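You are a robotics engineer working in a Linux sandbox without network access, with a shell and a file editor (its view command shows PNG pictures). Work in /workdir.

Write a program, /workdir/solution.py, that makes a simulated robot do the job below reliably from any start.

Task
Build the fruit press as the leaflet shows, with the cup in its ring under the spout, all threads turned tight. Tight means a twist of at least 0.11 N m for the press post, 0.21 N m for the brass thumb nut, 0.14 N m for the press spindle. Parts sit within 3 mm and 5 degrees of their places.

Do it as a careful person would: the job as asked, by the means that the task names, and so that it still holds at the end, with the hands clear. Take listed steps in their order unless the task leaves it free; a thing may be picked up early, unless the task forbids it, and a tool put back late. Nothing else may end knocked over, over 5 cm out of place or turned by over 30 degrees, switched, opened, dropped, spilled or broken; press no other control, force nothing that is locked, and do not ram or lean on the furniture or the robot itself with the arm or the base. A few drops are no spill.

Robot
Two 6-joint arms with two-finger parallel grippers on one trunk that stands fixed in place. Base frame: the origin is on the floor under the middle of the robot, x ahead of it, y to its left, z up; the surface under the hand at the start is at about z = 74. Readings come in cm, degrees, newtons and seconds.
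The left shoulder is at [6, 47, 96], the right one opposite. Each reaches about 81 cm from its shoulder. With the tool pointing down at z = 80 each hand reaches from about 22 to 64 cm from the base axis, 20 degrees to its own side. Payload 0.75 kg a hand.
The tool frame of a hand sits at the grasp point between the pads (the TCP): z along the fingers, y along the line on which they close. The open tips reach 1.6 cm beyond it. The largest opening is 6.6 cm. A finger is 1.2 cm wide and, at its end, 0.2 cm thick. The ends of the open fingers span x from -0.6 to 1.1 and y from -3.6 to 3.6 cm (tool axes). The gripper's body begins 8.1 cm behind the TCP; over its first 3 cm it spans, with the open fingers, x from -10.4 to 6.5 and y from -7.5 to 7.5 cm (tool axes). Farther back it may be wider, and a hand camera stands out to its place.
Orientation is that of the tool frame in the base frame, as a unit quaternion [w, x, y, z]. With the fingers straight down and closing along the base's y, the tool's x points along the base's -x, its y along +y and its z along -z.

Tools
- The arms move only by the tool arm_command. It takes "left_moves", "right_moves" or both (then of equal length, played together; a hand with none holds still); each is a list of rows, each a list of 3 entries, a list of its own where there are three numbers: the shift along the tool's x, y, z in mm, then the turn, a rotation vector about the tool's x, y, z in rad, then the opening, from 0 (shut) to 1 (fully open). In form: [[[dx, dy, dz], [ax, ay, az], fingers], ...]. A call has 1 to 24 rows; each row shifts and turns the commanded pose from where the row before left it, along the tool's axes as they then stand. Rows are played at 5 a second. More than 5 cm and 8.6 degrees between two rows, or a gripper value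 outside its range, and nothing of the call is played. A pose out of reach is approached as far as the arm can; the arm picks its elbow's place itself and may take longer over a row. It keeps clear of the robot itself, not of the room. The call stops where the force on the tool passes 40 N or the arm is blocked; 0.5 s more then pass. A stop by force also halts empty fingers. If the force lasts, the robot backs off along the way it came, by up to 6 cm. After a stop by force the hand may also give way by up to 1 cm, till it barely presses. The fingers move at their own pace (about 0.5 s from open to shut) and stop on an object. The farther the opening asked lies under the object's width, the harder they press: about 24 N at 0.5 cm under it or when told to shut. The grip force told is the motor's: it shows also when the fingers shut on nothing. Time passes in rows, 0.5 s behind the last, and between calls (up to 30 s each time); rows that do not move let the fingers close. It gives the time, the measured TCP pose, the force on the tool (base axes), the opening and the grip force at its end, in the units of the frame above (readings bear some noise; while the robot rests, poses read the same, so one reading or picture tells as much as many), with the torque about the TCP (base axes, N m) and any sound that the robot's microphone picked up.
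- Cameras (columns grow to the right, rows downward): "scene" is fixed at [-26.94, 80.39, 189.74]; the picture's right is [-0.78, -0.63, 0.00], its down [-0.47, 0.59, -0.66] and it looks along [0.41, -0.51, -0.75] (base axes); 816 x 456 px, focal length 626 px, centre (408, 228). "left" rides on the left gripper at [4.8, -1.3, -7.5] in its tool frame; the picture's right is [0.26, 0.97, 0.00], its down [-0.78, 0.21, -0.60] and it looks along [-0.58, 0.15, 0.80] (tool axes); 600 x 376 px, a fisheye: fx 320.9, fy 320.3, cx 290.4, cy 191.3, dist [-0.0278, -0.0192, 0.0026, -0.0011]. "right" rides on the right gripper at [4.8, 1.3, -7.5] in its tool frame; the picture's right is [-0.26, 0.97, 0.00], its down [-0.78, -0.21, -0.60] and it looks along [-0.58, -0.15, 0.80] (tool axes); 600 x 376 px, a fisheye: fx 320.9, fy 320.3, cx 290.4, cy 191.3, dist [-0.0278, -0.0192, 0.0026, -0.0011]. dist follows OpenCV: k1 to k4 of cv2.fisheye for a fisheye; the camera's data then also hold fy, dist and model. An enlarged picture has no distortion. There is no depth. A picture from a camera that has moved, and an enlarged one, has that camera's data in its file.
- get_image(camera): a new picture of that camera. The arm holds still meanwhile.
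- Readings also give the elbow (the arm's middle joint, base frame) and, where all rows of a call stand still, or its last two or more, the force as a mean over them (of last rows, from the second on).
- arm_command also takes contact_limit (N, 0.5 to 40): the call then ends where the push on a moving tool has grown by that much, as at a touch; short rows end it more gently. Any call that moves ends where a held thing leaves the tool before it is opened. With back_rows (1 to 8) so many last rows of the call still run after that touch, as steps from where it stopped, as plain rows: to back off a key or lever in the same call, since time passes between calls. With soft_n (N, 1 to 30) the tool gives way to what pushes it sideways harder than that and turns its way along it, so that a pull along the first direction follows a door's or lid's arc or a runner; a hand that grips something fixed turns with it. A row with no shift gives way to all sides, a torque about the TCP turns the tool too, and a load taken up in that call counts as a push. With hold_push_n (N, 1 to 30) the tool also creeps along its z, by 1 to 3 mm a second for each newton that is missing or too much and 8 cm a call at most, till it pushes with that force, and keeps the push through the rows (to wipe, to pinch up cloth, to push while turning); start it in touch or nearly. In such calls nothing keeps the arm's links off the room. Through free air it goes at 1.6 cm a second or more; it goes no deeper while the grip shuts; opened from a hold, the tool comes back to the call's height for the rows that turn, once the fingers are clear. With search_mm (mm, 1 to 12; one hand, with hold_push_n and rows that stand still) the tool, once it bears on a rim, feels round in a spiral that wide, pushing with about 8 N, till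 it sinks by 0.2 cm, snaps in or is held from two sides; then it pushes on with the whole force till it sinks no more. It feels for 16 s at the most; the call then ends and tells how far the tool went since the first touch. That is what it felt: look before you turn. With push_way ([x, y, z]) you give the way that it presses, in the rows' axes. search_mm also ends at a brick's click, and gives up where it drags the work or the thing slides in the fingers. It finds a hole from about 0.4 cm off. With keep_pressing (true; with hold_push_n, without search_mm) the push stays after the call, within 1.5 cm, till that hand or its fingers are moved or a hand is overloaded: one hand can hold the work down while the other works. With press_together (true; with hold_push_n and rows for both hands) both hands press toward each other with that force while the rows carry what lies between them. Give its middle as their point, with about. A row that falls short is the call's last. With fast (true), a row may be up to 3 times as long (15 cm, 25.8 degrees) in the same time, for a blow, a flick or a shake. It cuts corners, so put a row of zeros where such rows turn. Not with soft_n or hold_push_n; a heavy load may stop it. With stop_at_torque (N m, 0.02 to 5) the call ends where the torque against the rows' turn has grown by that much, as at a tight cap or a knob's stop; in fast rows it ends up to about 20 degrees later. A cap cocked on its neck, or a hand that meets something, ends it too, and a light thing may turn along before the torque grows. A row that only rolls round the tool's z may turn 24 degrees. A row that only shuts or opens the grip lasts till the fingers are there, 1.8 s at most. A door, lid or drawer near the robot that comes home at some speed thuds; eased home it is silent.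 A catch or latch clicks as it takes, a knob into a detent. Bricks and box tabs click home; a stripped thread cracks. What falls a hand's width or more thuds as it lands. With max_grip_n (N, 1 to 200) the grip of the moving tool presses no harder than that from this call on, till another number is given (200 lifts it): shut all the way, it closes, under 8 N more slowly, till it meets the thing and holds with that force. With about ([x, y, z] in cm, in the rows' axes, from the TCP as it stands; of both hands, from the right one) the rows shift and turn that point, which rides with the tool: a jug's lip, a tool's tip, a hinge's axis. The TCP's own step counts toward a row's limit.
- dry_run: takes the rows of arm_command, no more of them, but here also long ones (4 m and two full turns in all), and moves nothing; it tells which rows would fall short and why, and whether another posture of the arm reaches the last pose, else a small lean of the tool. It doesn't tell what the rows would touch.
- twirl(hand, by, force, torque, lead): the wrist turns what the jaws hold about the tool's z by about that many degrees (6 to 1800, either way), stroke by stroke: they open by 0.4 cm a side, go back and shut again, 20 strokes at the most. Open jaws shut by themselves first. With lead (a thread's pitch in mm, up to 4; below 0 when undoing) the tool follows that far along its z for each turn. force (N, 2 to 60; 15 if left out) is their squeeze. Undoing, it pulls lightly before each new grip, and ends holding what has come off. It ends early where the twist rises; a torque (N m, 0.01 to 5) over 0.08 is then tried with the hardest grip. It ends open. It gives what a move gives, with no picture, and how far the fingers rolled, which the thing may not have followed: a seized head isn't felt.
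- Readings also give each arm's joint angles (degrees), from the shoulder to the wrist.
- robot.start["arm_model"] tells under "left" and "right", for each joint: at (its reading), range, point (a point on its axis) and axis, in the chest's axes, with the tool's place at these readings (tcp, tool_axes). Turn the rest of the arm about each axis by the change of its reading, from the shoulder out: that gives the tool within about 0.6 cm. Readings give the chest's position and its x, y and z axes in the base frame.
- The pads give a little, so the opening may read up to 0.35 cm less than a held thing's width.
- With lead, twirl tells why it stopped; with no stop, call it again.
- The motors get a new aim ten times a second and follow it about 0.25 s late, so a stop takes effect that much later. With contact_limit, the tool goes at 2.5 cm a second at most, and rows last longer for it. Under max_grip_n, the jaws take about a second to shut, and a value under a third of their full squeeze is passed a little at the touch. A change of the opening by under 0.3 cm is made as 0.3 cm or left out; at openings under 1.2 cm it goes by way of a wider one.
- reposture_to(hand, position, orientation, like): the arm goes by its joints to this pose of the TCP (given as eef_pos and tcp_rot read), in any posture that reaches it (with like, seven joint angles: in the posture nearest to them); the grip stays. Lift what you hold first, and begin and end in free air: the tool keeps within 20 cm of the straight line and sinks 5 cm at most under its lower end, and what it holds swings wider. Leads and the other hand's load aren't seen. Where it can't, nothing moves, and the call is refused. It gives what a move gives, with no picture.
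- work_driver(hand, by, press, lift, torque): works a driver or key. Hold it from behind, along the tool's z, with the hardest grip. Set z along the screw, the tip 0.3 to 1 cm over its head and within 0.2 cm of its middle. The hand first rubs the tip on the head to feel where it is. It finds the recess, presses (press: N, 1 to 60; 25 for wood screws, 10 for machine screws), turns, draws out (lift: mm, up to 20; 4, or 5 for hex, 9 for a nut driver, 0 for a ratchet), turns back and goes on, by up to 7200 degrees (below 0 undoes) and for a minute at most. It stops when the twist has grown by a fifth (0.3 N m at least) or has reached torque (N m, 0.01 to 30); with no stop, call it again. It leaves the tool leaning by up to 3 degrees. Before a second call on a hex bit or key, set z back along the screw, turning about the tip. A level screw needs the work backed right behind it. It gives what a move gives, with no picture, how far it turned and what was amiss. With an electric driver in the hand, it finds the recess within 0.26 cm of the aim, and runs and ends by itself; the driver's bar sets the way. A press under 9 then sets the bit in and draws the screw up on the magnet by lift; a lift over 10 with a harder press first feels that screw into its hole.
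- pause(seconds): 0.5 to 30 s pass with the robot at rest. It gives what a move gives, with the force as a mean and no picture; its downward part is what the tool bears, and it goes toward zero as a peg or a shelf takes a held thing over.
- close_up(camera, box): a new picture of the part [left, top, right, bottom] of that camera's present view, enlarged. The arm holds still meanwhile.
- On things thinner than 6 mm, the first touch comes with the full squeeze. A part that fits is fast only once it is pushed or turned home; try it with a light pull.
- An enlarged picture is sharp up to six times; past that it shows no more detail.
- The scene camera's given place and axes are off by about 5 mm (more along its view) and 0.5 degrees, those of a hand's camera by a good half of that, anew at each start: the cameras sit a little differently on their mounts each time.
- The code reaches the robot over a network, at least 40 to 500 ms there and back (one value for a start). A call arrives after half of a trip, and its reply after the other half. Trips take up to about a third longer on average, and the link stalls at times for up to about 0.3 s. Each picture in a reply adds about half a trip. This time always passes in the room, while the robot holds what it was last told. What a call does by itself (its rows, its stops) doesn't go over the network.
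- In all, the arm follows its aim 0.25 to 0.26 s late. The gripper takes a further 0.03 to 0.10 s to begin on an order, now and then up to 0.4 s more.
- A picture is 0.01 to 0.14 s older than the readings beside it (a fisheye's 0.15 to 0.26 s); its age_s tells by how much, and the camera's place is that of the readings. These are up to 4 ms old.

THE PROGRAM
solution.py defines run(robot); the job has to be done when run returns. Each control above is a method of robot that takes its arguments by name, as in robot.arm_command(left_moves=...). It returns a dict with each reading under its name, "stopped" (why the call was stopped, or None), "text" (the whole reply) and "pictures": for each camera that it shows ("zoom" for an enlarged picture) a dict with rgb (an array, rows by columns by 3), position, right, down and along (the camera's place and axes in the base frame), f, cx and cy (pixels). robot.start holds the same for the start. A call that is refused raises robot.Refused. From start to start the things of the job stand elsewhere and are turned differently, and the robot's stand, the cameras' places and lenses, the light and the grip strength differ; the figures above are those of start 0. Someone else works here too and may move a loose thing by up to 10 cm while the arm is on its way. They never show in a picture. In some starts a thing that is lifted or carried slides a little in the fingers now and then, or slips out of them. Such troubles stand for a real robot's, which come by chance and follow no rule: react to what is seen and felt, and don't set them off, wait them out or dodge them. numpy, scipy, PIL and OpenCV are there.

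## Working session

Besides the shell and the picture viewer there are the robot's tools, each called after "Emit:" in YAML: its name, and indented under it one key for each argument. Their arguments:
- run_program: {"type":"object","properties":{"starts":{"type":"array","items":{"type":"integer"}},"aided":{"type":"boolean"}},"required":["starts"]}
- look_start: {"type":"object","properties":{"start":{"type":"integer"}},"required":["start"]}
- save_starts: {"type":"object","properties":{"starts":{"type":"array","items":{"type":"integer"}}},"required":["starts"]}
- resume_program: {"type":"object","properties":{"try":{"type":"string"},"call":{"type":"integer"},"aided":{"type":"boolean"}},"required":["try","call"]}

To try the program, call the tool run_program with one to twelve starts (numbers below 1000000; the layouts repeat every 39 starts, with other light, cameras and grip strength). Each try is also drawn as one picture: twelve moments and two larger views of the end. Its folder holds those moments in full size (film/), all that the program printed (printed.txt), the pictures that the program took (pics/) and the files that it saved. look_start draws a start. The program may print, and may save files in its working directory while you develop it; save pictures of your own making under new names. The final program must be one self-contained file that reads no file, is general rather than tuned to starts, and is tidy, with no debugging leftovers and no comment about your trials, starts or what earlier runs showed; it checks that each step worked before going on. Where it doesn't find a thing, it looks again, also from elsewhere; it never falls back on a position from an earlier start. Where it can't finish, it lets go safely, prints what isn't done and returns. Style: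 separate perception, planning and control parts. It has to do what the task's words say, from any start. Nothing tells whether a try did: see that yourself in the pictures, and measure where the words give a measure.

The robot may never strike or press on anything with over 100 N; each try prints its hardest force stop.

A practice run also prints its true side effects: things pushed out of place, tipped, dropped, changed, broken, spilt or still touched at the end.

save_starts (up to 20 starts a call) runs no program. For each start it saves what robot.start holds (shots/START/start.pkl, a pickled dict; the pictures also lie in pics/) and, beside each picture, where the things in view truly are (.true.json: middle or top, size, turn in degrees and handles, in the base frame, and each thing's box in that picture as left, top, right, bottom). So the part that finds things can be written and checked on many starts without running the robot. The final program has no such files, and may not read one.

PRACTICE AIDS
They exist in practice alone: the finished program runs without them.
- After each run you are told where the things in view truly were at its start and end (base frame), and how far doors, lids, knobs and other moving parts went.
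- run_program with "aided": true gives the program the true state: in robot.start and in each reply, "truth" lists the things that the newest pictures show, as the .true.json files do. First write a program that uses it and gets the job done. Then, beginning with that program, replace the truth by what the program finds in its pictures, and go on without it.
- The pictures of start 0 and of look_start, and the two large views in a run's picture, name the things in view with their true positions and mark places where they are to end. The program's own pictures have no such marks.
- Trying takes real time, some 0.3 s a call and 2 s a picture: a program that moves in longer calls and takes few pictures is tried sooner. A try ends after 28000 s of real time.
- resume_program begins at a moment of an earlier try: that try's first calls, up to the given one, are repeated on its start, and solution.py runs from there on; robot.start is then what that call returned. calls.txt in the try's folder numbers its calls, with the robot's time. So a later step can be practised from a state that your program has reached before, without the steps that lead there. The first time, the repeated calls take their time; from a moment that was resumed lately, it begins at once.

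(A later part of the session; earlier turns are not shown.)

```bash
cd /workdir && wc -l src/* && ls runs | tail -20
```

```text
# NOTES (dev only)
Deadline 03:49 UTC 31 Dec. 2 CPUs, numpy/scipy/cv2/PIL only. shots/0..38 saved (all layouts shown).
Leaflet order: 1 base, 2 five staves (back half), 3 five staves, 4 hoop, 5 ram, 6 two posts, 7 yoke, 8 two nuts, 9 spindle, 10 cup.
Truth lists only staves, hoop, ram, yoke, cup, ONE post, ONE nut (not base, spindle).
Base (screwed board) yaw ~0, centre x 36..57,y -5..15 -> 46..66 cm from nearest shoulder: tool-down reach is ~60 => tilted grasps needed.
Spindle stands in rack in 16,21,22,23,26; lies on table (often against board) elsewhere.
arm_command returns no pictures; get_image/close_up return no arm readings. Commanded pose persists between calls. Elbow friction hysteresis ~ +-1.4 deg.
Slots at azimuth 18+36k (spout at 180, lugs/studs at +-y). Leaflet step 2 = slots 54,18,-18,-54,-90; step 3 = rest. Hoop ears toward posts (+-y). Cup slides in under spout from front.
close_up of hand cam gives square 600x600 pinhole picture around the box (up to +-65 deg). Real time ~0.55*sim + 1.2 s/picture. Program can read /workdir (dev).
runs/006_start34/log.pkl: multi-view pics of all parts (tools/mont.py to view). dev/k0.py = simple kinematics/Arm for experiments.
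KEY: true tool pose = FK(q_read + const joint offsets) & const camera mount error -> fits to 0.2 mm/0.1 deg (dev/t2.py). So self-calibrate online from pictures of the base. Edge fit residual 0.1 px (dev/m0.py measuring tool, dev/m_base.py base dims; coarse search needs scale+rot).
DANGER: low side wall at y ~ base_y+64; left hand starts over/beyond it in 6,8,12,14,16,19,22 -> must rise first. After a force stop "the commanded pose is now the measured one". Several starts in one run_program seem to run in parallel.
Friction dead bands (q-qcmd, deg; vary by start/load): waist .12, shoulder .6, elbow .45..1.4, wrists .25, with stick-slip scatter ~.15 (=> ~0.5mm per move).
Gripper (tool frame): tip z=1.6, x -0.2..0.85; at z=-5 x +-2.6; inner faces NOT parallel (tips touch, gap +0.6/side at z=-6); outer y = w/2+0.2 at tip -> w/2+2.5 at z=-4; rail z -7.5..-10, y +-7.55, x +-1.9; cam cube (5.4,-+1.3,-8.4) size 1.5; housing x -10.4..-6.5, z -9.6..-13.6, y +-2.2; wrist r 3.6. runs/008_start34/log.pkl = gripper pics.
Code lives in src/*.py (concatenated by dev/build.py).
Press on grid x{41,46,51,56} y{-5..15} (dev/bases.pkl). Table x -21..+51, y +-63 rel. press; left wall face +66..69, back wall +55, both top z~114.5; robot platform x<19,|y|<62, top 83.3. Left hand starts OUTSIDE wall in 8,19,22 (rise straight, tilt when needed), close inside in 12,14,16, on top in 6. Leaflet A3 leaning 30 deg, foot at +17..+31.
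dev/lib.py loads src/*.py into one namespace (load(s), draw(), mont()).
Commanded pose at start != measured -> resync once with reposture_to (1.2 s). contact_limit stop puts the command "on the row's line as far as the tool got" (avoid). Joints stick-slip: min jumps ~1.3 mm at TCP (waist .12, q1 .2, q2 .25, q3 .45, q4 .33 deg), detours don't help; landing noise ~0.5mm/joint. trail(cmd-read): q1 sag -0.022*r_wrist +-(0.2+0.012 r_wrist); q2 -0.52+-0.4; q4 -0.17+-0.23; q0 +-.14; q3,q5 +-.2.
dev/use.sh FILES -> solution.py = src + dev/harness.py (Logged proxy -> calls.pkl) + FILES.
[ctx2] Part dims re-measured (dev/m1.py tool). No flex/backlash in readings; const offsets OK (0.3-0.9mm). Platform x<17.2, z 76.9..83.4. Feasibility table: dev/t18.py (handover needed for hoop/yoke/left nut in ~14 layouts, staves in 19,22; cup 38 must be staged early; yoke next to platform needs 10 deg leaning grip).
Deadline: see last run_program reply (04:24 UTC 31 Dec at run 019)
   185 src/a_geometry.py
   123 src/b_robot.py
   460 src/c_parts.py
   314 src/d_vision.py
   367 src/e_scene.py
   402 src/f_planning.py
   240 src/g_control.py
   626 src/h_job.py
  2717 total
044_start166
044_start168
044_start173
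044_start175
044_start178
044_start180
044_start182
044_start192
045_start200
045_start204
045_start206
045_start209
045_start211
045_start221
045_start223
045_start225
045_start226
045_start229
045_start230
045_start233
```

```bash
cd /workdir && cat src/h_job.py
```

```text
# ======================================================================================================================
# The job
# ======================================================================================================================

SHORT_STROKE, FIRM_TWIST, CRANK_PUSH, ARM_FRICTION = 35, 0.24, 8.0, 10.0

# How far a part may be from where it was left.
IN_SEAT, ON_BOARD = spread([0.1, 0.1, 0.3], [2, 2, 3]), spread([0.25, 0.25, 0.05], [0.3, 0.3, 3])
ON_STUD, IN_BUSH = spread([0.03, 0.03, 0.3], [0.2, 0.2, 2]), spread([0.05, 0.05, 0.12], [0.7, 0.7, 10])

# Rounds of the first look: where, from the press, each hand's camera looks on its own side, where the scene's camera
# looks, and the least support of a finding that is followed up.
SURVEYS = [(((-12, 10), (14, 12), (14, 38), (-8, 46), (-6, 28)), ((28, -25),), FOUND),
           (((-14, 22), (4, 18), (22, 26), (6, 52), (-14, 56)), ((0, -42), (0, -10), (0, 22), (0, 50), (28, 10)), FAINT)]


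class Job:
    def __init__(self, robot):
        start = robot.start
        self.robot = robot
        self.calibration = Calibration({hand: inv(tool_reading(start, hand)) @ Picture(start["pictures"][hand]).stated for hand in SIDES})
        self.arms = {}
        self.arms.update({hand: Arm(robot, chain, self.arms) for hand, chain in self.calibration.chains.items()})
        self.world = World(self.calibration)
        self.eyes = Eyes(robot, self.world, self.arms)

    def other(self, arm):
        return self.arms[other_hand(arm.hand)]

    def nearest(self, place):
        return min(self.arms.values(), key=lambda arm: norm(arm.chain.stand[:3, 3] - place))

    @property
    def holder(self):
        return next((arm for arm in self.arms.values() if arm.load), None)

    def space(self, arm, opening=None, without=()):
        """The room that an arm has as things stand."""
        other, load = self.other(arm), arm.load and placed(arm.in_tool, arm.load.shape.solids)
        solids = self.world.obstacles(without) + other.solids + other.load_solids
        return Space(arm.chain, solids, max(arm.width, arm.opening) if opening is None else opening, load)

    def make_room(self, arm, postures):
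        """Parks the other arm if it is in the way of some postures."""
        other = self.other(arm)
        if not other.load and Space(arm.chain, other.solids).clearance(postures).min() < 3:
            self.park(other)

    def route(self, arm, joints, margin, keep=0.85):
        """A free way to a posture, if possible one that keeps the load upright; or None."""
        space = self.space(arm)
        path = space.route(arm.joints, joints, margin, arm.in_tool[:3, 2], keep) if arm.load else None
        return space.route(arm.joints, joints, margin, None, keep) if path is None else path

    def go(self, arm, joints, margin=2.5):
        """Takes an arm to a posture on a free way."""
        if np.isnan(joints).any():
            raise Stuck(f"the place is out of the {arm.hand} arm's reach")
        if np.abs(joints - arm.joints).max() < 0.01:
            return
        if not arm.in_step:
            arm.get_in_step()
        self.make_room(arm, joints[None])
        path = self.route(arm, joints, margin)
        if path is None and np.abs(joints - parking(arm.hand)).max() > 5:
            self.park(self.other(arm))
            path = self.route(arm, joints, margin)
        if path is None:
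            path = self.route(arm, joints, margin, 0.3)
        if path is None:
            raise Stuck(f"no free way for the {arm.hand} arm")
        if not arm.follow(path, 0.8 if arm.load else 1.0):
            raise Stuck(f"the {arm.hand} arm was stopped on its way")

    def park(self, arm):
        if np.abs(arm.joints - parking(arm.hand)).max() > 5:
            self.go(arm, parking(arm.hand))
            arm.get_in_step()

    def wake(self):
        """Brings both hands over the bench; one that starts by the wall or beyond it first climbs clear of it."""
        sure = self.eyes.overview(self.robot.start)
        for arm in self.arms.values():
            aside = arm.tool[1, 3] - self.world.press[1, 3]
            if aside > 45:
                if aside < 72 and arm.tool[2, 3] < WALL_TOP - 2:
                    arm.follow(np.linspace(arm.joints, arm.joints + [20, 0, 0, 0, 0, 0], 9), 0.5)
                arm.follow(way_up(arm.chain, arm.joints, WALL_TOP + 9), 0.5)
                arm.follow(np.linspace(arm.joints, np.where([1, 0, 0, 0, 0, 1], parking(arm.hand), arm.joints), 30))
            arm.follow(np.linspace(arm.joints, parking(arm.hand), 30))
            arm.get_in_step()
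        if not sure:
            self.eyes.overview(self.robot.get_image(camera="scene"))

    def calibrate(self, arm):
        """Looks at the press from postures that differ as much as they can."""
        hand, calibration = arm.hand, self.calibration
        tried = [arm.joints]
        while len(tried) < 15:
            count = sum(sighting.hand == hand for sighting in calibration.sightings)
            if count >= 7:
                return
            margin = 5.0 if count < 2 else 3.0
            postures, far = viewpoints(self.space(arm), moved(calibration.press, (-2, 0, 5)), (26, 32, 40), margin)
            novelty = norm((postures[:, None] - tried) * [2, 1.5, 1, 0.7, 1, 0.5], axis=2).min(1)
            downward = -arm.chain.tool(postures)[:, 2, 2]
            merit = np.minimum(novelty, 40 + 30 * count) - far - 0.12 * np.abs(postures - arm.joints).max(1)
            tried.append(postures[(merit + 100 * downward / (1 + count)).argmax()])
            self.go(arm, tried[-1], margin)
            self.eyes.sight_press(hand)
        raise Stuck(f"the {hand} camera does not find the press")

    def look_at(self, arm, target, distances, avoid=()):
        """Moves a camera to look down at a point, if it can from a place that differs from those to avoid."""
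        postures, far = viewpoints(self.space(arm), target, distances)
        if len(postures):
            tools = arm.chain.tool(postures)
            merit = -150 * tools[:, 2, 2] - far - 0.15 * np.abs(postures - arm.joints).max(1)
            for place in avoid:
                merit -= 6 * (15 - norm((tools @ arm.chain.mount)[:, :3, 3] - place, axis=1)).clip(0)
            self.go(arm, postures[merit.argmax()])
        return len(postures) > 0

    def scrutinise(self, part, frame):
        """The pose of a part as measured from two places close by, or None if it does not have about the given one."""
        middle, pictures = moved(frame, part.shape.middle), []
        arm = self.nearest(middle)
        for _ in range(2):
            if self.look_at(arm, middle, (17, 20, 24, 32), [picture.camera[:3, 3] for picture in pictures]):
                pictures.append(self.eyes.photograph(arm.hand, moved(frame, part.shape.corners), 0.1, [part]))
        for shifts, degrees in ((0.7, 7), (0.3, 4)):
            if frame is not None:
                frame = self.eyes.measure(part, pictures, frame, [spread_about(frame, pose(middle), shifts, degrees)])
        return frame

    def recognise(self, part, found, least):
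        """The pose of a finding that has some least support, or None. A faint one has to bear a look from close by."""
        if found.support < least:
            return None
        return found.pose if found.support > FOUND else self.scrutinise(part, found.pose)

    def survey(self):
        """Calibrates both arms and finds all parts; for those that do not show at once, it looks from other places."""
        world, pictures = self.world, []
        for arm in self.arms.values():
            self.calibrate(arm)
            self.park(arm)
        self.eyes.align_scene()
        for spots, overlooked, least in SURVEYS:
            for arm in self.arms.values():
                for x, y in spots:
                    if self.look_at(arm, moved(world.press, (x, y * SIDES[arm.hand], 2)), (40, 46)):
                        pictures.append(self.eyes.scan(arm.hand))
                self.park(arm)
            pictures += [self.eyes.overlook(moved(world.press, (x, y, 0)), 20) for x, y in overlooked]
            for part in world.loose:
                if part.pose is None:
                    world.put(part, self.recognise(part, self.eyes.search(part, pictures), FOUND if part is world.leaflet else least))
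            unseen = [part for part in world.loose if part.pose is None and part is not world.leaflet]
            self.pictures = pictures
            if not unseen:
                world.surveyed = True
                return
        raise Stuck(f"the {unseen[0].name} is not found")

    def lost(self, part, sign):
        """Takes note that a part is not where it was thought to be, and gives the trouble to raise."""
        self.world.lose(part, part.pose)
        return Stuck(f"the {part.name} has to be found again: {sign}")

    def find(self, part, target):
        """Looks for a missing part from several places: first about where it was last seen, then all over the bench."""
        world, near, pictures = self.world, moved(part.last_seen, part.shape.middle), []
        guesses = [frame for frame in (part.last_seen, part.taken_at, world.press @ target.seats[0], world.press @ target.home)
                   if frame is not None and norm(frame[:2, 3] - near[:2]) < 8]
        all_over = [moved(world.press, (x, y * side, 0)) for side in (1, -1) for x, y in SURVEYS[0][0]]
        for spots, about, least in (([near] * 2, near, FOUND), ([near], near, FAINT), (all_over, None, FAINT)):
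            for x, y, _ in spots:
                spot = np.array([x, y, TABLE + 2])
                arm = self.nearest(spot)
                if self.look_at(arm, spot, (36, 42), [picture.camera[:3, 3] for picture in pictures]):
                    pictures.append(self.eyes.scan(arm.hand))
            seen = self.recognise(part, self.eyes.search(part, pictures, about, guesses), least) if pictures else None
            if seen is not None:
                part.last_seen = None
                world.settle(part, seen, target)
                return
        raise Stuck(f"the {part.name} is not found")

    def study(self, part):
        """If a part has fallen or does not stand upright, measures it from close by, as it may lean on something."""
        seen = self.scrutinise(part, part.pose) if part.fallen or lean_of(part.pose) > 20 else part.pose
        if seen is None:
            raise self.lost(part, "it no longer lies where it did")
        part.pose = seen

    def close_on(self, arm, part, frame, grip):
        """From a little way back, shuts the fingers on a part that has some pose. Tells whether they hold it."""
        goal = frame @ grip.tool
        arm.line(goal @ shift(z=-1.8), 0.5)
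        arm.approach(goal, -1.2 * goal[:3, 2], [(PAD_MIDDLE, 0, 1.0)], 0.2, 4)
        if arm.stopped:
            return False
        error = to_twist(inv(goal) @ arm.tool)
        arm.open_to(0)
        note("closed", part.name, width=arm.width, wanted=grip.width, error=error * [1, 1, 1, 57, 57, 57], grip=self.robot.last[arm.hand + "_gripper_force"])
        if not -0.45 < arm.width - grip.width < 0.25:
            return False
        arm.load, arm.load_width, arm.in_tool = part, arm.width, inv(grip.tool @ from_twist(error * [1, 0, 1, 0, 1, 0]))
        return True

    def let_go(self, arm):
        arm.load = None
        if not arm.opening:
            arm.open_to(opening_for(arm.width + 0.1, RELEASE_GAP))
        arm.withdraw(2, 0.25)
        arm.withdraw(3, 0.5)

    def lift(self, arm, way):
        """Lifts a load out of its seat. Tells whether it came; one that binds is eased and then pulled straight up."""
        start = arm.tool
        for attempt in range(3):
            if attempt:
                arm.relax()
                arm.push((PAD_MIDDLE, 0, 1.0), (2 + 3 * attempt) * UP, arm.joints)
            arm.line(pose(way) @ start, 0.3, free=False)
            note("lifted", rise=(arm.tool - start)[:3, 3], force=arm.force)
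            if (arm.tool - start)[2, 3] > way[2] - 1.2:
                return True
        arm.line(start, 0.3, free=False)
        return False

    def pick_up(self, parts, target):
        """Takes one of some like parts. Gives the arm that holds it."""
        world = self.world
        self.study(parts[0])
        cost, hand, part, variant, grip, gap = plan_pick(world, parts, target)
        if not np.isfinite(cost):
            raise Stuck(f"no hand can grip the {part.name}")
        note("pick", part.name, hand, cost=cost, gap=gap, width=grip.width, at=moved(grip.tool, (PAD_MIDDLE, 0, 1)), tilt=180 - lean_of(part.pose @ variant @ grip.tool))
        arm = self.arms[hand]
        arm.opening = opening_for(grip.width, gap)
        self.go(arm, arm.chain.joints_for(part.pose @ variant @ grip.tool @ shift(z=-5)))
        if not self.eyes.locate(hand, part):
            raise self.lost(part, "it is no longer where it was")
        if not self.close_on(arm, part, part.pose @ variant, grip):
            raise self.lost(part, "the fingers missed it")
        part.taken_at, part.fallen, in_press = part.pose, False, inv(world.press) @ part.pose
        world.take_out(part, None)
        by_seat = norm((in_press - target.seats[0])[:3, 3]) < 2.5
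        if not self.lift(arm, world.press[:3, :3] @ target.way_out(in_press) if by_seat else LIFT * UP):
            part.pose = arm.load_pose
            self.let_go(arm)
            raise Stuck(f"the {part.name} binds in its seat")
        return arm

    def hand_over(self, giver, costs):
        """Passes a load to the other hand, whose grips have some costs. Tells whether that worked."""
        taker, part, world = self.other(giver), giver.load, self.world
        met = meeting(giver.chain, taker.chain, giver.grip, part.shape, np.where(costs < AWKWARD - 1, costs, np.inf), world.obstacles())
        if not met:
            return False
        _, posture, grip = met
        note("hand over", part.name, cost=met[0], at=moved(grip.tool, (PAD_MIDDLE, 0, 1)))
        self.go(giver, posture)
        self.eyes.measure_load(giver, [self.eyes.photograph(giver.hand, moved(giver.load_pose, part.shape.corners))])
        taker.opening = opening_for(grip.width, TAKING_GAP)
        self.go(taker, taker.chain.joints_for(giver.load_pose @ grip.tool @ shift(z=-5)))
        seen = self.eyes.locate_load(taker, giver)
        taken = seen is not None and self.close_on(taker, part, seen, grip)
        self.let_go(giver if taken else taker)
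        self.park(giver if taken else taker)
        return taken

    def set_down(self, arm, target=None):
        """Puts a load on a free spot, from where a target can be served if one is given."""
        part = arm.load
        spot = plan_rest(self.world, arm.chain, part, arm.grip, target)
        if spot is None and self.hand_over(arm, np.array([grip.cost for grip in part.shape.grips])):
            arm = self.holder
            spot = plan_rest(self.world, arm.chain, part, arm.grip, target)
< truncated lines 282-359 >
... arm.line(tool_at(goal - lag) @ arm.bias, 0.22, free=False)
                note("pushed", goal=goal - floor, lag=lag, at=to_twist(inv(press @ seat) @ arm.load_pose) * [1, 1, 1, 57, 57, 57], force=arm.force)
                if height() > entered or height() < floor + 0.15:
                    break
        if not target.seats[0][2, 3] - 0.35 < height() < min(floor + 0.3, entered) or (target.on_stud and self.askew(arm, seat)):
            arm.line(tool_at(target.mouth + target.hover[2]), 0.25, free=False)
            return False
        if target.lead_in:
            arm.venture(press @ shift(z=-lag) @ lead @ inv(arm.in_tool) @ arm.bias, 0.35, free=False)
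            note("led in", at=to_twist(inv(press @ seat) @ arm.load_pose) * [1, 1, 1, 57, 57, 57], force=arm.force, torque=arm.torque)
        arm.relax()
        return True

    def slide_in(self, arm, target, seat):
        """Sets a load down short of its seat and slides it there. Tells whether it got there; if not, it is drawn back."""
        press = self.world.press
        goal, back = press @ shift(z=-0.1) @ seat @ inv(arm.in_tool), press[:3, :3] @ (target.hover * [1, 1, 0])
        arm.line(pose(back) @ goal, 0.25, free=False)
        arm.line(pose(back / 3) @ goal, 0.25, free=False)
        off = arm.approach(goal, back / 3, [arm.in_tool[:3, 3]], target.play, loose=UP)
        note("slid", at=to_twist(inv(self.world.press @ seat) @ arm.load_pose) * [1, 1, 1, 57, 57, 57], force=arm.force)
        if off > 0.2:
            arm.line(pose(back) @ goal, 0.25, free=False)
        return off <= 0.2

    def inspect(self, arm, part, doubt):
        """Measures a part that this hand has let go of in the press, and checks that it sits in its place."""
        world, target = self.world, part.target
        for attempt in range(2):
            self.attend(arm, arm.joints, part.pose, part.shape, [self.other(arm).eye] * attempt)
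            pictures = self.look_at_seat(part, part.pose)
            seen = self.eyes.measure(part, pictures, world.press @ part.seat, [doubt, 9 * doubt])
            if seen is not None:
                note("placed", part.name, off=to_twist(inv(world.press @ part.seat) @ seen) * [1, 1, 1, 57, 57, 57], at=(inv(world.press) @ seen)[:3, 3], yaw=yaw_of(inv(world.press) @ seen))
            if seen is not None and (attempt or target.holds(part.shape, inv(world.press) @ seen)):
                world.settle(part, seen, target)
                if not part.target:
                    raise Stuck(f"the {part.name} does not sit in its place")
                return
        raise self.lost(part, "it is not seen in its place")

    def fit_part(self, shape, target):
        """Brings a part of some shape into its seat."""
        world, eyes = self.world, []
        for attempt in range(8):
            arm = self.holder or self.pick_up(world.supply(shape), target)
            part, seat = arm.load, self.choose_seat(arm, target)
            if seat is None or len(eyes) == 4:
                costs = putting_costs(self.other(arm).chain, world.obstacles(), shape, shape.grips, target.within(world.press))
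                if len(eyes) == 4 or not self.hand_over(arm, costs.min((1, 2))):
                    self.set_down(arm, target)
                eyes = []
            elif self.aim(arm, target, seat, eyes[attempt % 2:]) and (self.slide_in if target.slides else self.put_in)(arm, target, seat):
                yaw = yaw_of(inv(world.press) @ arm.load_pose)
                world.build_in(part, standing(*seat[:3, 3], yaw) if target.thread else target.home, target)
                self.let_go(arm)
                self.inspect(arm, part, ON_BOARD if target.slides else IN_SEAT)
                return
            else:
                eyes.append(self.other(arm).eye)
        raise Stuck(f"the {target.name} does not go in")

    def stroke(self, arm, sweep, part, degrees, steps=1, **options):
        """Grips a part, turns it by up to some degrees, and swings back open.

        Gives the turn, and the greatest twist at the ends of the steps in which it was made."""
        thread, bearings = part.target.thread, sweep.bearings[:1 + round(degrees / 5)]
        frames = self.world.press @ part.seat @ shift(z=thread.pitch * (bearings - bearings[0]) / 360)
        tools, twists = sweep.tools(frames, bearings), []
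        arm.open_to(0)
        if not -0.45 < arm.width - thread.hold.width < 0.25:
            raise self.lost(part, "the fingers that were to turn it missed it")
        for piece in np.array_split(tools[1:], min(steps, len(tools) - 1)):
            through = arm.trace(piece, 1.3 if degrees > SHORT_STROKE else 0.7, free=False, **options)
            twists.append(arm.torque[2])
            if not through:
                break
        reached = gap_between(tools, arm.tool)[1].argmin()
        note("stroke", turned=bearings[0] - bearings[reached], width=arm.width, twist=np.array(twists), off=to_twist(inv(tools[reached]) @ arm.tool)[:3], true=tr(self.robot, 'press post' if thread is POST_THREAD else 'brass thumb nut'))
        arm.opening = opening_for(thread.hold.width, SWEEP_GAP)
        if not through or steps > 1:
            arm.open_to(arm.opening)
        if not through:
            arm.get_in_step()
        arm.trace(sweep.tools(frames[reached], bearings[reached::-1]), 1.3)
        return bearings[0] - bearings[reached], max(twists)

    def screw_home(self, part, target):
        """Turns a post or a nut, which sits on its thread, down till it is tight.

        Long strokes take it most of the way. In short ones the fingers, which hold more than the twist that is asked
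        for, slip on it without being thrown off. The last stroke goes in steps, to read the twist."""
        thread, world, home = target.thread, self.world, target.home
        ends = [world.press @ target.seats[0], world.press @ home]
        sweeps = [plan_sweep(arm.chain, world.obstacles([part]), ends, thread.hold) for arm in self.arms.values()]
        if not any(sweeps):
            raise Stuck(f"no hand can turn the {target.name}")
        sweep = max(sweep for sweep in sweeps if sweep)
        arm = self.arms[sweep.hand]
        note("sweep", sweep.hand, tilt=sweep.tilt, span=np.ptp(sweep.bearings))

        def seat_with(left):
            return home @ shift(z=thread.pitch * left / 360)

        for attempt in range(4):
            left = np.clip(360 * (part.seat[2, 3] - home[2, 3]) / thread.pitch, 0, 360 * thread.turns)
            long_strokes = attempt < 2 and left > 450
            self.make_room(arm, arm.chain.joints_for(sweep.tools(ends[0], sweep.bearings)))
            arm.opening = opening_for(thread.hold.width, SWEEP_GAP)
            world.build_in(part, seat_with(left), target)
            first = sweep.tools(part.pose, sweep.bearings[0])
            self.go(arm, arm.chain.joints_for(first @ shift(z=-2)))
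            arm.line(first, 0.4)
            due, twists = left - 240 if long_strokes else min(1.3 * left + 120, 700), [0, 0]
            while due > 20 and min(twists[-2:]) < FIRM_TWIST:
                if long_strokes:
                    turned, twist = self.stroke(arm, sweep, part, due, stop_at_torque=0.27)
                    due = due if turned > min(due, np.ptp(sweep.bearings)) - 30 else 0
                else:
                    turned, twist = self.stroke(arm, sweep, part, SHORT_STROKE)
                due, left, twists = due - max(turned, 20), max(0, left - turned), twists + [twist]
                world.build_in(part, seat_with(left), target)
            twist = 0 if long_strokes else self.stroke(arm, sweep, part, SHORT_STROKE, 7)[1]
            self.let_go(arm)
            self.inspect(arm, part, ON_STUD)
            if part.seat[2, 3] < home[2, 3] + thread.leeway and twist > 1.25 * thread.twist:
                return
        raise Stuck(f"the {target.name} does not get tight")

    def lean_on(self, arm, crank, foot):
        """Pushes ever harder, square to a bar that has stopped. Tells whether it stands firm.

        The reading of a push holds the joints' friction as far as the push runs along the arm."""
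        angle = crank.angle_of(arm.tool, foot)
        for ahead in (-14, 5):
            arm.line(crank.tools(foot, angle + ahead), 0.35, free=False)
        posture, angle = arm.joints, crank.angle_of(arm.tool, foot)
        way, touch = crank.way_at(angle), moved(arm.tool, crank.finger)
        along = abs(way @ turn("z", crank.bearing)[:3, 0])
        needed, felt = CRANK_PUSH + ARM_FRICTION * along, 0
        for force in np.arange(3, 20 + 8 * along, 2):
            arm.push(crank.finger, force * (way - 0.35 * UP), posture)
            slide = moved(arm.tool, crank.finger) - touch
            note("lean", force=force, F=-arm.force @ way, need=needed, went=slide @ way, slide=slide, read=arm.force, radius=norm((moved(arm.tool, crank.finger) - foot)[:2]))
            if norm(slide[:2]) > 1.5 or slide[2] > 0.7:
                break
            felt = max(felt, -arm.force @ way)
            if arm.stopped or felt > needed:
                break
        arm.relax()
        return felt > needed - 2

    def push_round(self, arm, crank, foot, start, closing):
        """Makes one stroke of a crank, in small steps if the spindle is closing on the ram. Tells whether it stood firm."""
        step = 10 if closing else 30
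        for angle in np.arange(start, crank.span, step):
            goal = min(angle + step, crank.span)
            arm.trace(crank.tools(foot, np.linspace(angle, goal, 4)[1:]), 0.35, free=False)
            reached = crank.angle_of(arm.tool, foot)
            note("push", angle=int(reached), lag=goal - reached, up=(arm.tool - crank.tools(foot, goal))[2, 3], F=-arm.force @ crank.way_at(reached), radius=norm((moved(arm.tool, crank.finger) - foot)[:2]))
            if arm.stopped:
                arm.get_in_step()
            elif goal - reached < (13 if closing else 24) and -arm.force @ crank.way_at(reached) < CRANK_PUSH + ARM_FRICTION:
                continue
            return self.lean_on(arm, crank, foot)
        return False

    def crank_home(self, part, target):
        """Pushes the spindle's bar round, half a turn at a time, till the spindle bears hard on the ram."""
        world, pitch = self.world, target.thread.pitch
        ends = [(world.press @ seat)[:3, 3] for seat in (target.seats[0], target.home)]
        cranks = [plan_crank(arm.chain, world.obstacles([part]), *ends) for arm in self.arms.values()]
        if not any(cranks):
            raise Stuck(f"no hand can turn the {target.name}")
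        crank = max(crank for crank in cranks if crank)
        arm = self.arms[crank.hand]
        note("crank", crank)
        for _ in range(2 * target.thread.turns + 6):
            arm.opening, foot = 0, part.pose[:3, 3]
            start = crank.entry(arm.chain, part.pose)[0]
            bar = start + (crank.first - yaw_of(part.pose) - start) % 180
            self.make_room(arm, arm.chain.joints_for(crank.tools(foot, np.linspace(start, crank.span, 6))))
            self.go(arm, arm.chain.joints_for(crank.HOP @ crank.tools(foot, start)), 1.0)
            arm.line(crank.tools(foot, start), 0.4, free=False)
            firm = self.push_round(arm, crank, foot, start, part.seat[2, 3] < target.home[2, 3] + 0.5)
            reached = crank.angle_of(arm.tool, foot)
            if not arm.in_step:
                arm.get_in_step()
            arm.line(crank.tools(foot, reached - 8), 0.35, free=False)
            arm.line(crank.HOP @ crank.tools(foot, reached - 8), 0.4)
            turned = max(0, reached + crank.AHEAD - bar)
            world.build_in(part, part.seat @ standing(0, 0, -pitch * turned / 360, -turned), target)
            self.inspect(arm, part, IN_BUSH)
            if firm and part.seat[2, 3] < target.home[2, 3] + target.thread.leeway:
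                arm.opening = FULL_OPENING / 2
                return
        raise Stuck(f"the {target.name} does not get tight")

    def fetch_early(self, part, target):
        """Moves a part from behind the press to the front, if the press would bar the way to it once it is built."""
        world = self.world
        if part in world.missing:
            self.find(part, target)
        if not self.holder and moved(inv(world.press) @ part.pose, part.shape.middle)[0] > 0:
            self.study(part)
            if barred_later(world, part, target):
                self.pick_up([part], target)
        if self.holder:
            self.set_down(self.holder, target)

    def install(self, shape, target):
        """Does one step of the leaflet, or what is left of it."""
        for part in self.world.missing:
            self.find(part, target)
        if not self.world.seated(target):
            self.fit_part(shape, target)
        if target.thread:
            (self.screw_home if target.on_stud else self.crank_home)(self.world.seated(target), target)

    def free_hands(self):
        """After some trouble, takes the push off both arms and draws empty hands back from what they are at."""
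        for arm in self.arms.values():
            if not arm.in_step:
                arm.get_in_step()
            if not arm.load and (not arm.opening or self.space(arm).clearance(arm.joints[None])[0] < 1):
                arm.relax()
                self.let_go(arm)

    def persist(self, work, *details, attempts=6):
        """Does some work, and after each trouble gets the hands free and takes it up again."""
        for attempt in range(attempts):
            try:
                if attempt:
                    self.free_hands()
                return work(*details)
            except (Stuck, self.robot.Refused) as trouble:
                if isinstance(trouble, Slipped):
                    self.world.lose(trouble.part, trouble.frame)
                if attempt == attempts - 1:
                    raise Stuck(trouble) from trouble
                print(f"Again: {trouble}.")
                note("trouble", trouble)

    def stand_clear(self):
        """Sets down whatever a hand still holds and takes both hands away from the press."""
        for arm in self.arms.values():
            if arm.load:
                self.set_down(arm)
        for arm in self.arms.values():
            self.park(arm)


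def run(robot):
    job, steps = Job(robot), list(STEPS)
    try:
        job.persist(job.wake, attempts=2)
        job.persist(job.survey, attempts=3)
        job.persist(job.fetch_early, job.world.spindle, SPINDLE_TARGET)
        job.persist(job.fetch_early, job.world.cup, CUP_TARGET)
        while steps:
            job.persist(job.install, *steps[0])
            steps.pop(0)
    except Stuck as trouble:
        print(f"Not done, since {trouble}: {', '.join(target.name for _, target in steps)}.")
    try:
        job.persist(job.stand_clear, attempts=3)
    except Stuck as trouble:
        print(f"The hands are not clear of the work, since {trouble}.")
```

```bash
cd /workdir && sed -n 278,362p src/h_job.py
```

```text
        spot = plan_rest(self.world, arm.chain, part, arm.grip, target)
        if spot is None and self.hand_over(arm, np.array([grip.cost for grip in part.shape.grips])):
            arm = self.holder
            spot = plan_rest(self.world, arm.chain, part, arm.grip, target)
        if spot is None:
            raise Stuck(f"there is no place to set the {part.name} down")
        note("set down", part.name, at=(inv(self.world.press) @ spot)[:3, 3])
        self.go(arm, arm.chain.joints_for(shift(z=LIFT) @ spot @ inv(arm.in_tool)))
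        arm.line(shift(z=-0.4) @ spot @ inv(arm.in_tool), 0.25, free=False)
        arm.relax()
        part.pose = pose((*arm.load_pose[:2, 3], spot[2, 3]), spot[:3, :3])
        self.let_go(arm)

    def choose_seat(self, arm, target):
        """The seat at which a hand can best let go of its load, turning the load's frame to suit; or None."""
        shape, world = arm.load.shape, self.world
        costs = putting_costs(arm.chain, world.obstacles(), shape, [arm.grip], target.within(world.press))[0]
        seat, way = np.unravel_index(costs.argmin(), costs.shape)
        note("seat", target.name, cost=costs.min(), seat=seat)
        if costs.min() > AWKWARD:
            return None
        arm.in_tool = arm.in_tool @ inv(shape.symmetries[way])
        return target.seats[seat]

    def attend(self, arm, joints, frame, shape, avoid=()):
        """Before a hand goes to a posture, brings the other one's camera to watch a part that will then have a pose."""
        other, world = self.other(arm), self.world
        coming = arm.chain.solids(joints, arm.width)
        points = moved(frame, shape.corners + (shape.middle - shape.corners) * [0, 0, 0.1])
        points = np.vstack([points, *[points[points[:, 2] < points[:, 2].mean()]] * 2])
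        space = Space(other.chain, world.obstacles() + arm.solids + arm.load_solids + coming + placed(frame, shape.solids))
        posture = side_view(space, other.joints, points, world.part_solids() + coming, arm.chain.camera(joints)[:3, 3],
                            arm.chain.tool(joints)[:3, 1], avoid)
        if posture is not None:
            self.go(other, posture)

    def look_at_seat(self, part, *frames):
        points = np.vstack([moved(frame, part.shape.corners) for frame in frames])
        return [self.eyes.at_press(hand, part, points) for hand in SIDES]

    def aim(self, arm, target, seat, avoid):
        """Brings a load to hover by its seat and measures it from two sides. Tells whether it hangs about as thought."""
        shape, press, thought = arm.load.shape, self.world.press, arm.in_tool
        hover = press @ pose(target.way_out(seat)) @ seat
        posture = arm.chain.joints_for(hover @ inv(thought))
        self.attend(arm, posture, hover, shape, avoid)
        self.go(arm, posture)
        seen = self.eyes.measure_load(arm, self.look_at_seat(arm.load, arm.load_pose, press @ seat))
        return seen and gap_between(thought, arm.in_tool)[1] < 7

    def askew(self, arm, seat):
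        """Looks whether a load has tipped or slid in the fingers instead of going onto its stud."""
        self.eyes.measure_load(arm, self.look_at_seat(arm.load, arm.load_pose))
        off = inv(self.world.press @ seat) @ arm.load_pose
        note("on stud", off=to_twist(off)[:3], lean=lean_of(off))
        return norm(off[:2, 3]) > 0.2 or off[2, 3] > 0.2 or lean_of(off) > 5

    def put_in(self, arm, target, seat):
        """Feeds a load into its seat. Tells whether it went in; if not, it is drawn out again or was not tried."""
        press, corners, floor = self.world.press, arm.load.shape.corners, seat[2, 3]

        def tool_at(height):
            return press @ shift(z=height - floor) @ seat @ inv(arm.in_tool)

        def height():
            return (inv(press) @ arm.load_pose)[2, 3]

        lead = seat @ standing(0, 0, -0.3, -np.linspace(0, target.lead_in, 10)[1:])
        if target.lead_in:
            postures = arm.chain.joints_for(press @ lead @ inv(arm.in_tool))
            if joint_room(postures).min() < 2.5:
                return False
            self.make_room(arm, postures)
        if height() > target.mouth + 2:
            arm.line(tool_at(target.mouth + 1.1), 0.3)
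        above = 0.3 if target.thread else 0.05
        foot = moved(arm.in_tool, corners[corners[:, 2] < 0.5])
        arm.approach(tool_at(target.mouth + above), 0.8 * UP, foot, target.play, loose=UP, sunk=above + 0.35)
        lag, entered = np.clip(height() - target.mouth - above, 0, 0.8), max(target.mouth - 0.3, (target.mouth + floor) / 2)
        for goal in (target.mouth - 0.75, floor - 0.25, floor - 0.7):
            if goal < target.mouth - 0.7:
                arm.line(tool_at(goal - lag) @ arm.bias, 0.22, free=False)
                note("pushed", goal=goal - floor, lag=lag, at=to_twist(inv(press @ seat) @ arm.load_pose) * [1, 1, 1, 57, 57, 57], force=arm.force)
                if height() > entered or height() < floor + 0.15:
                    break
```

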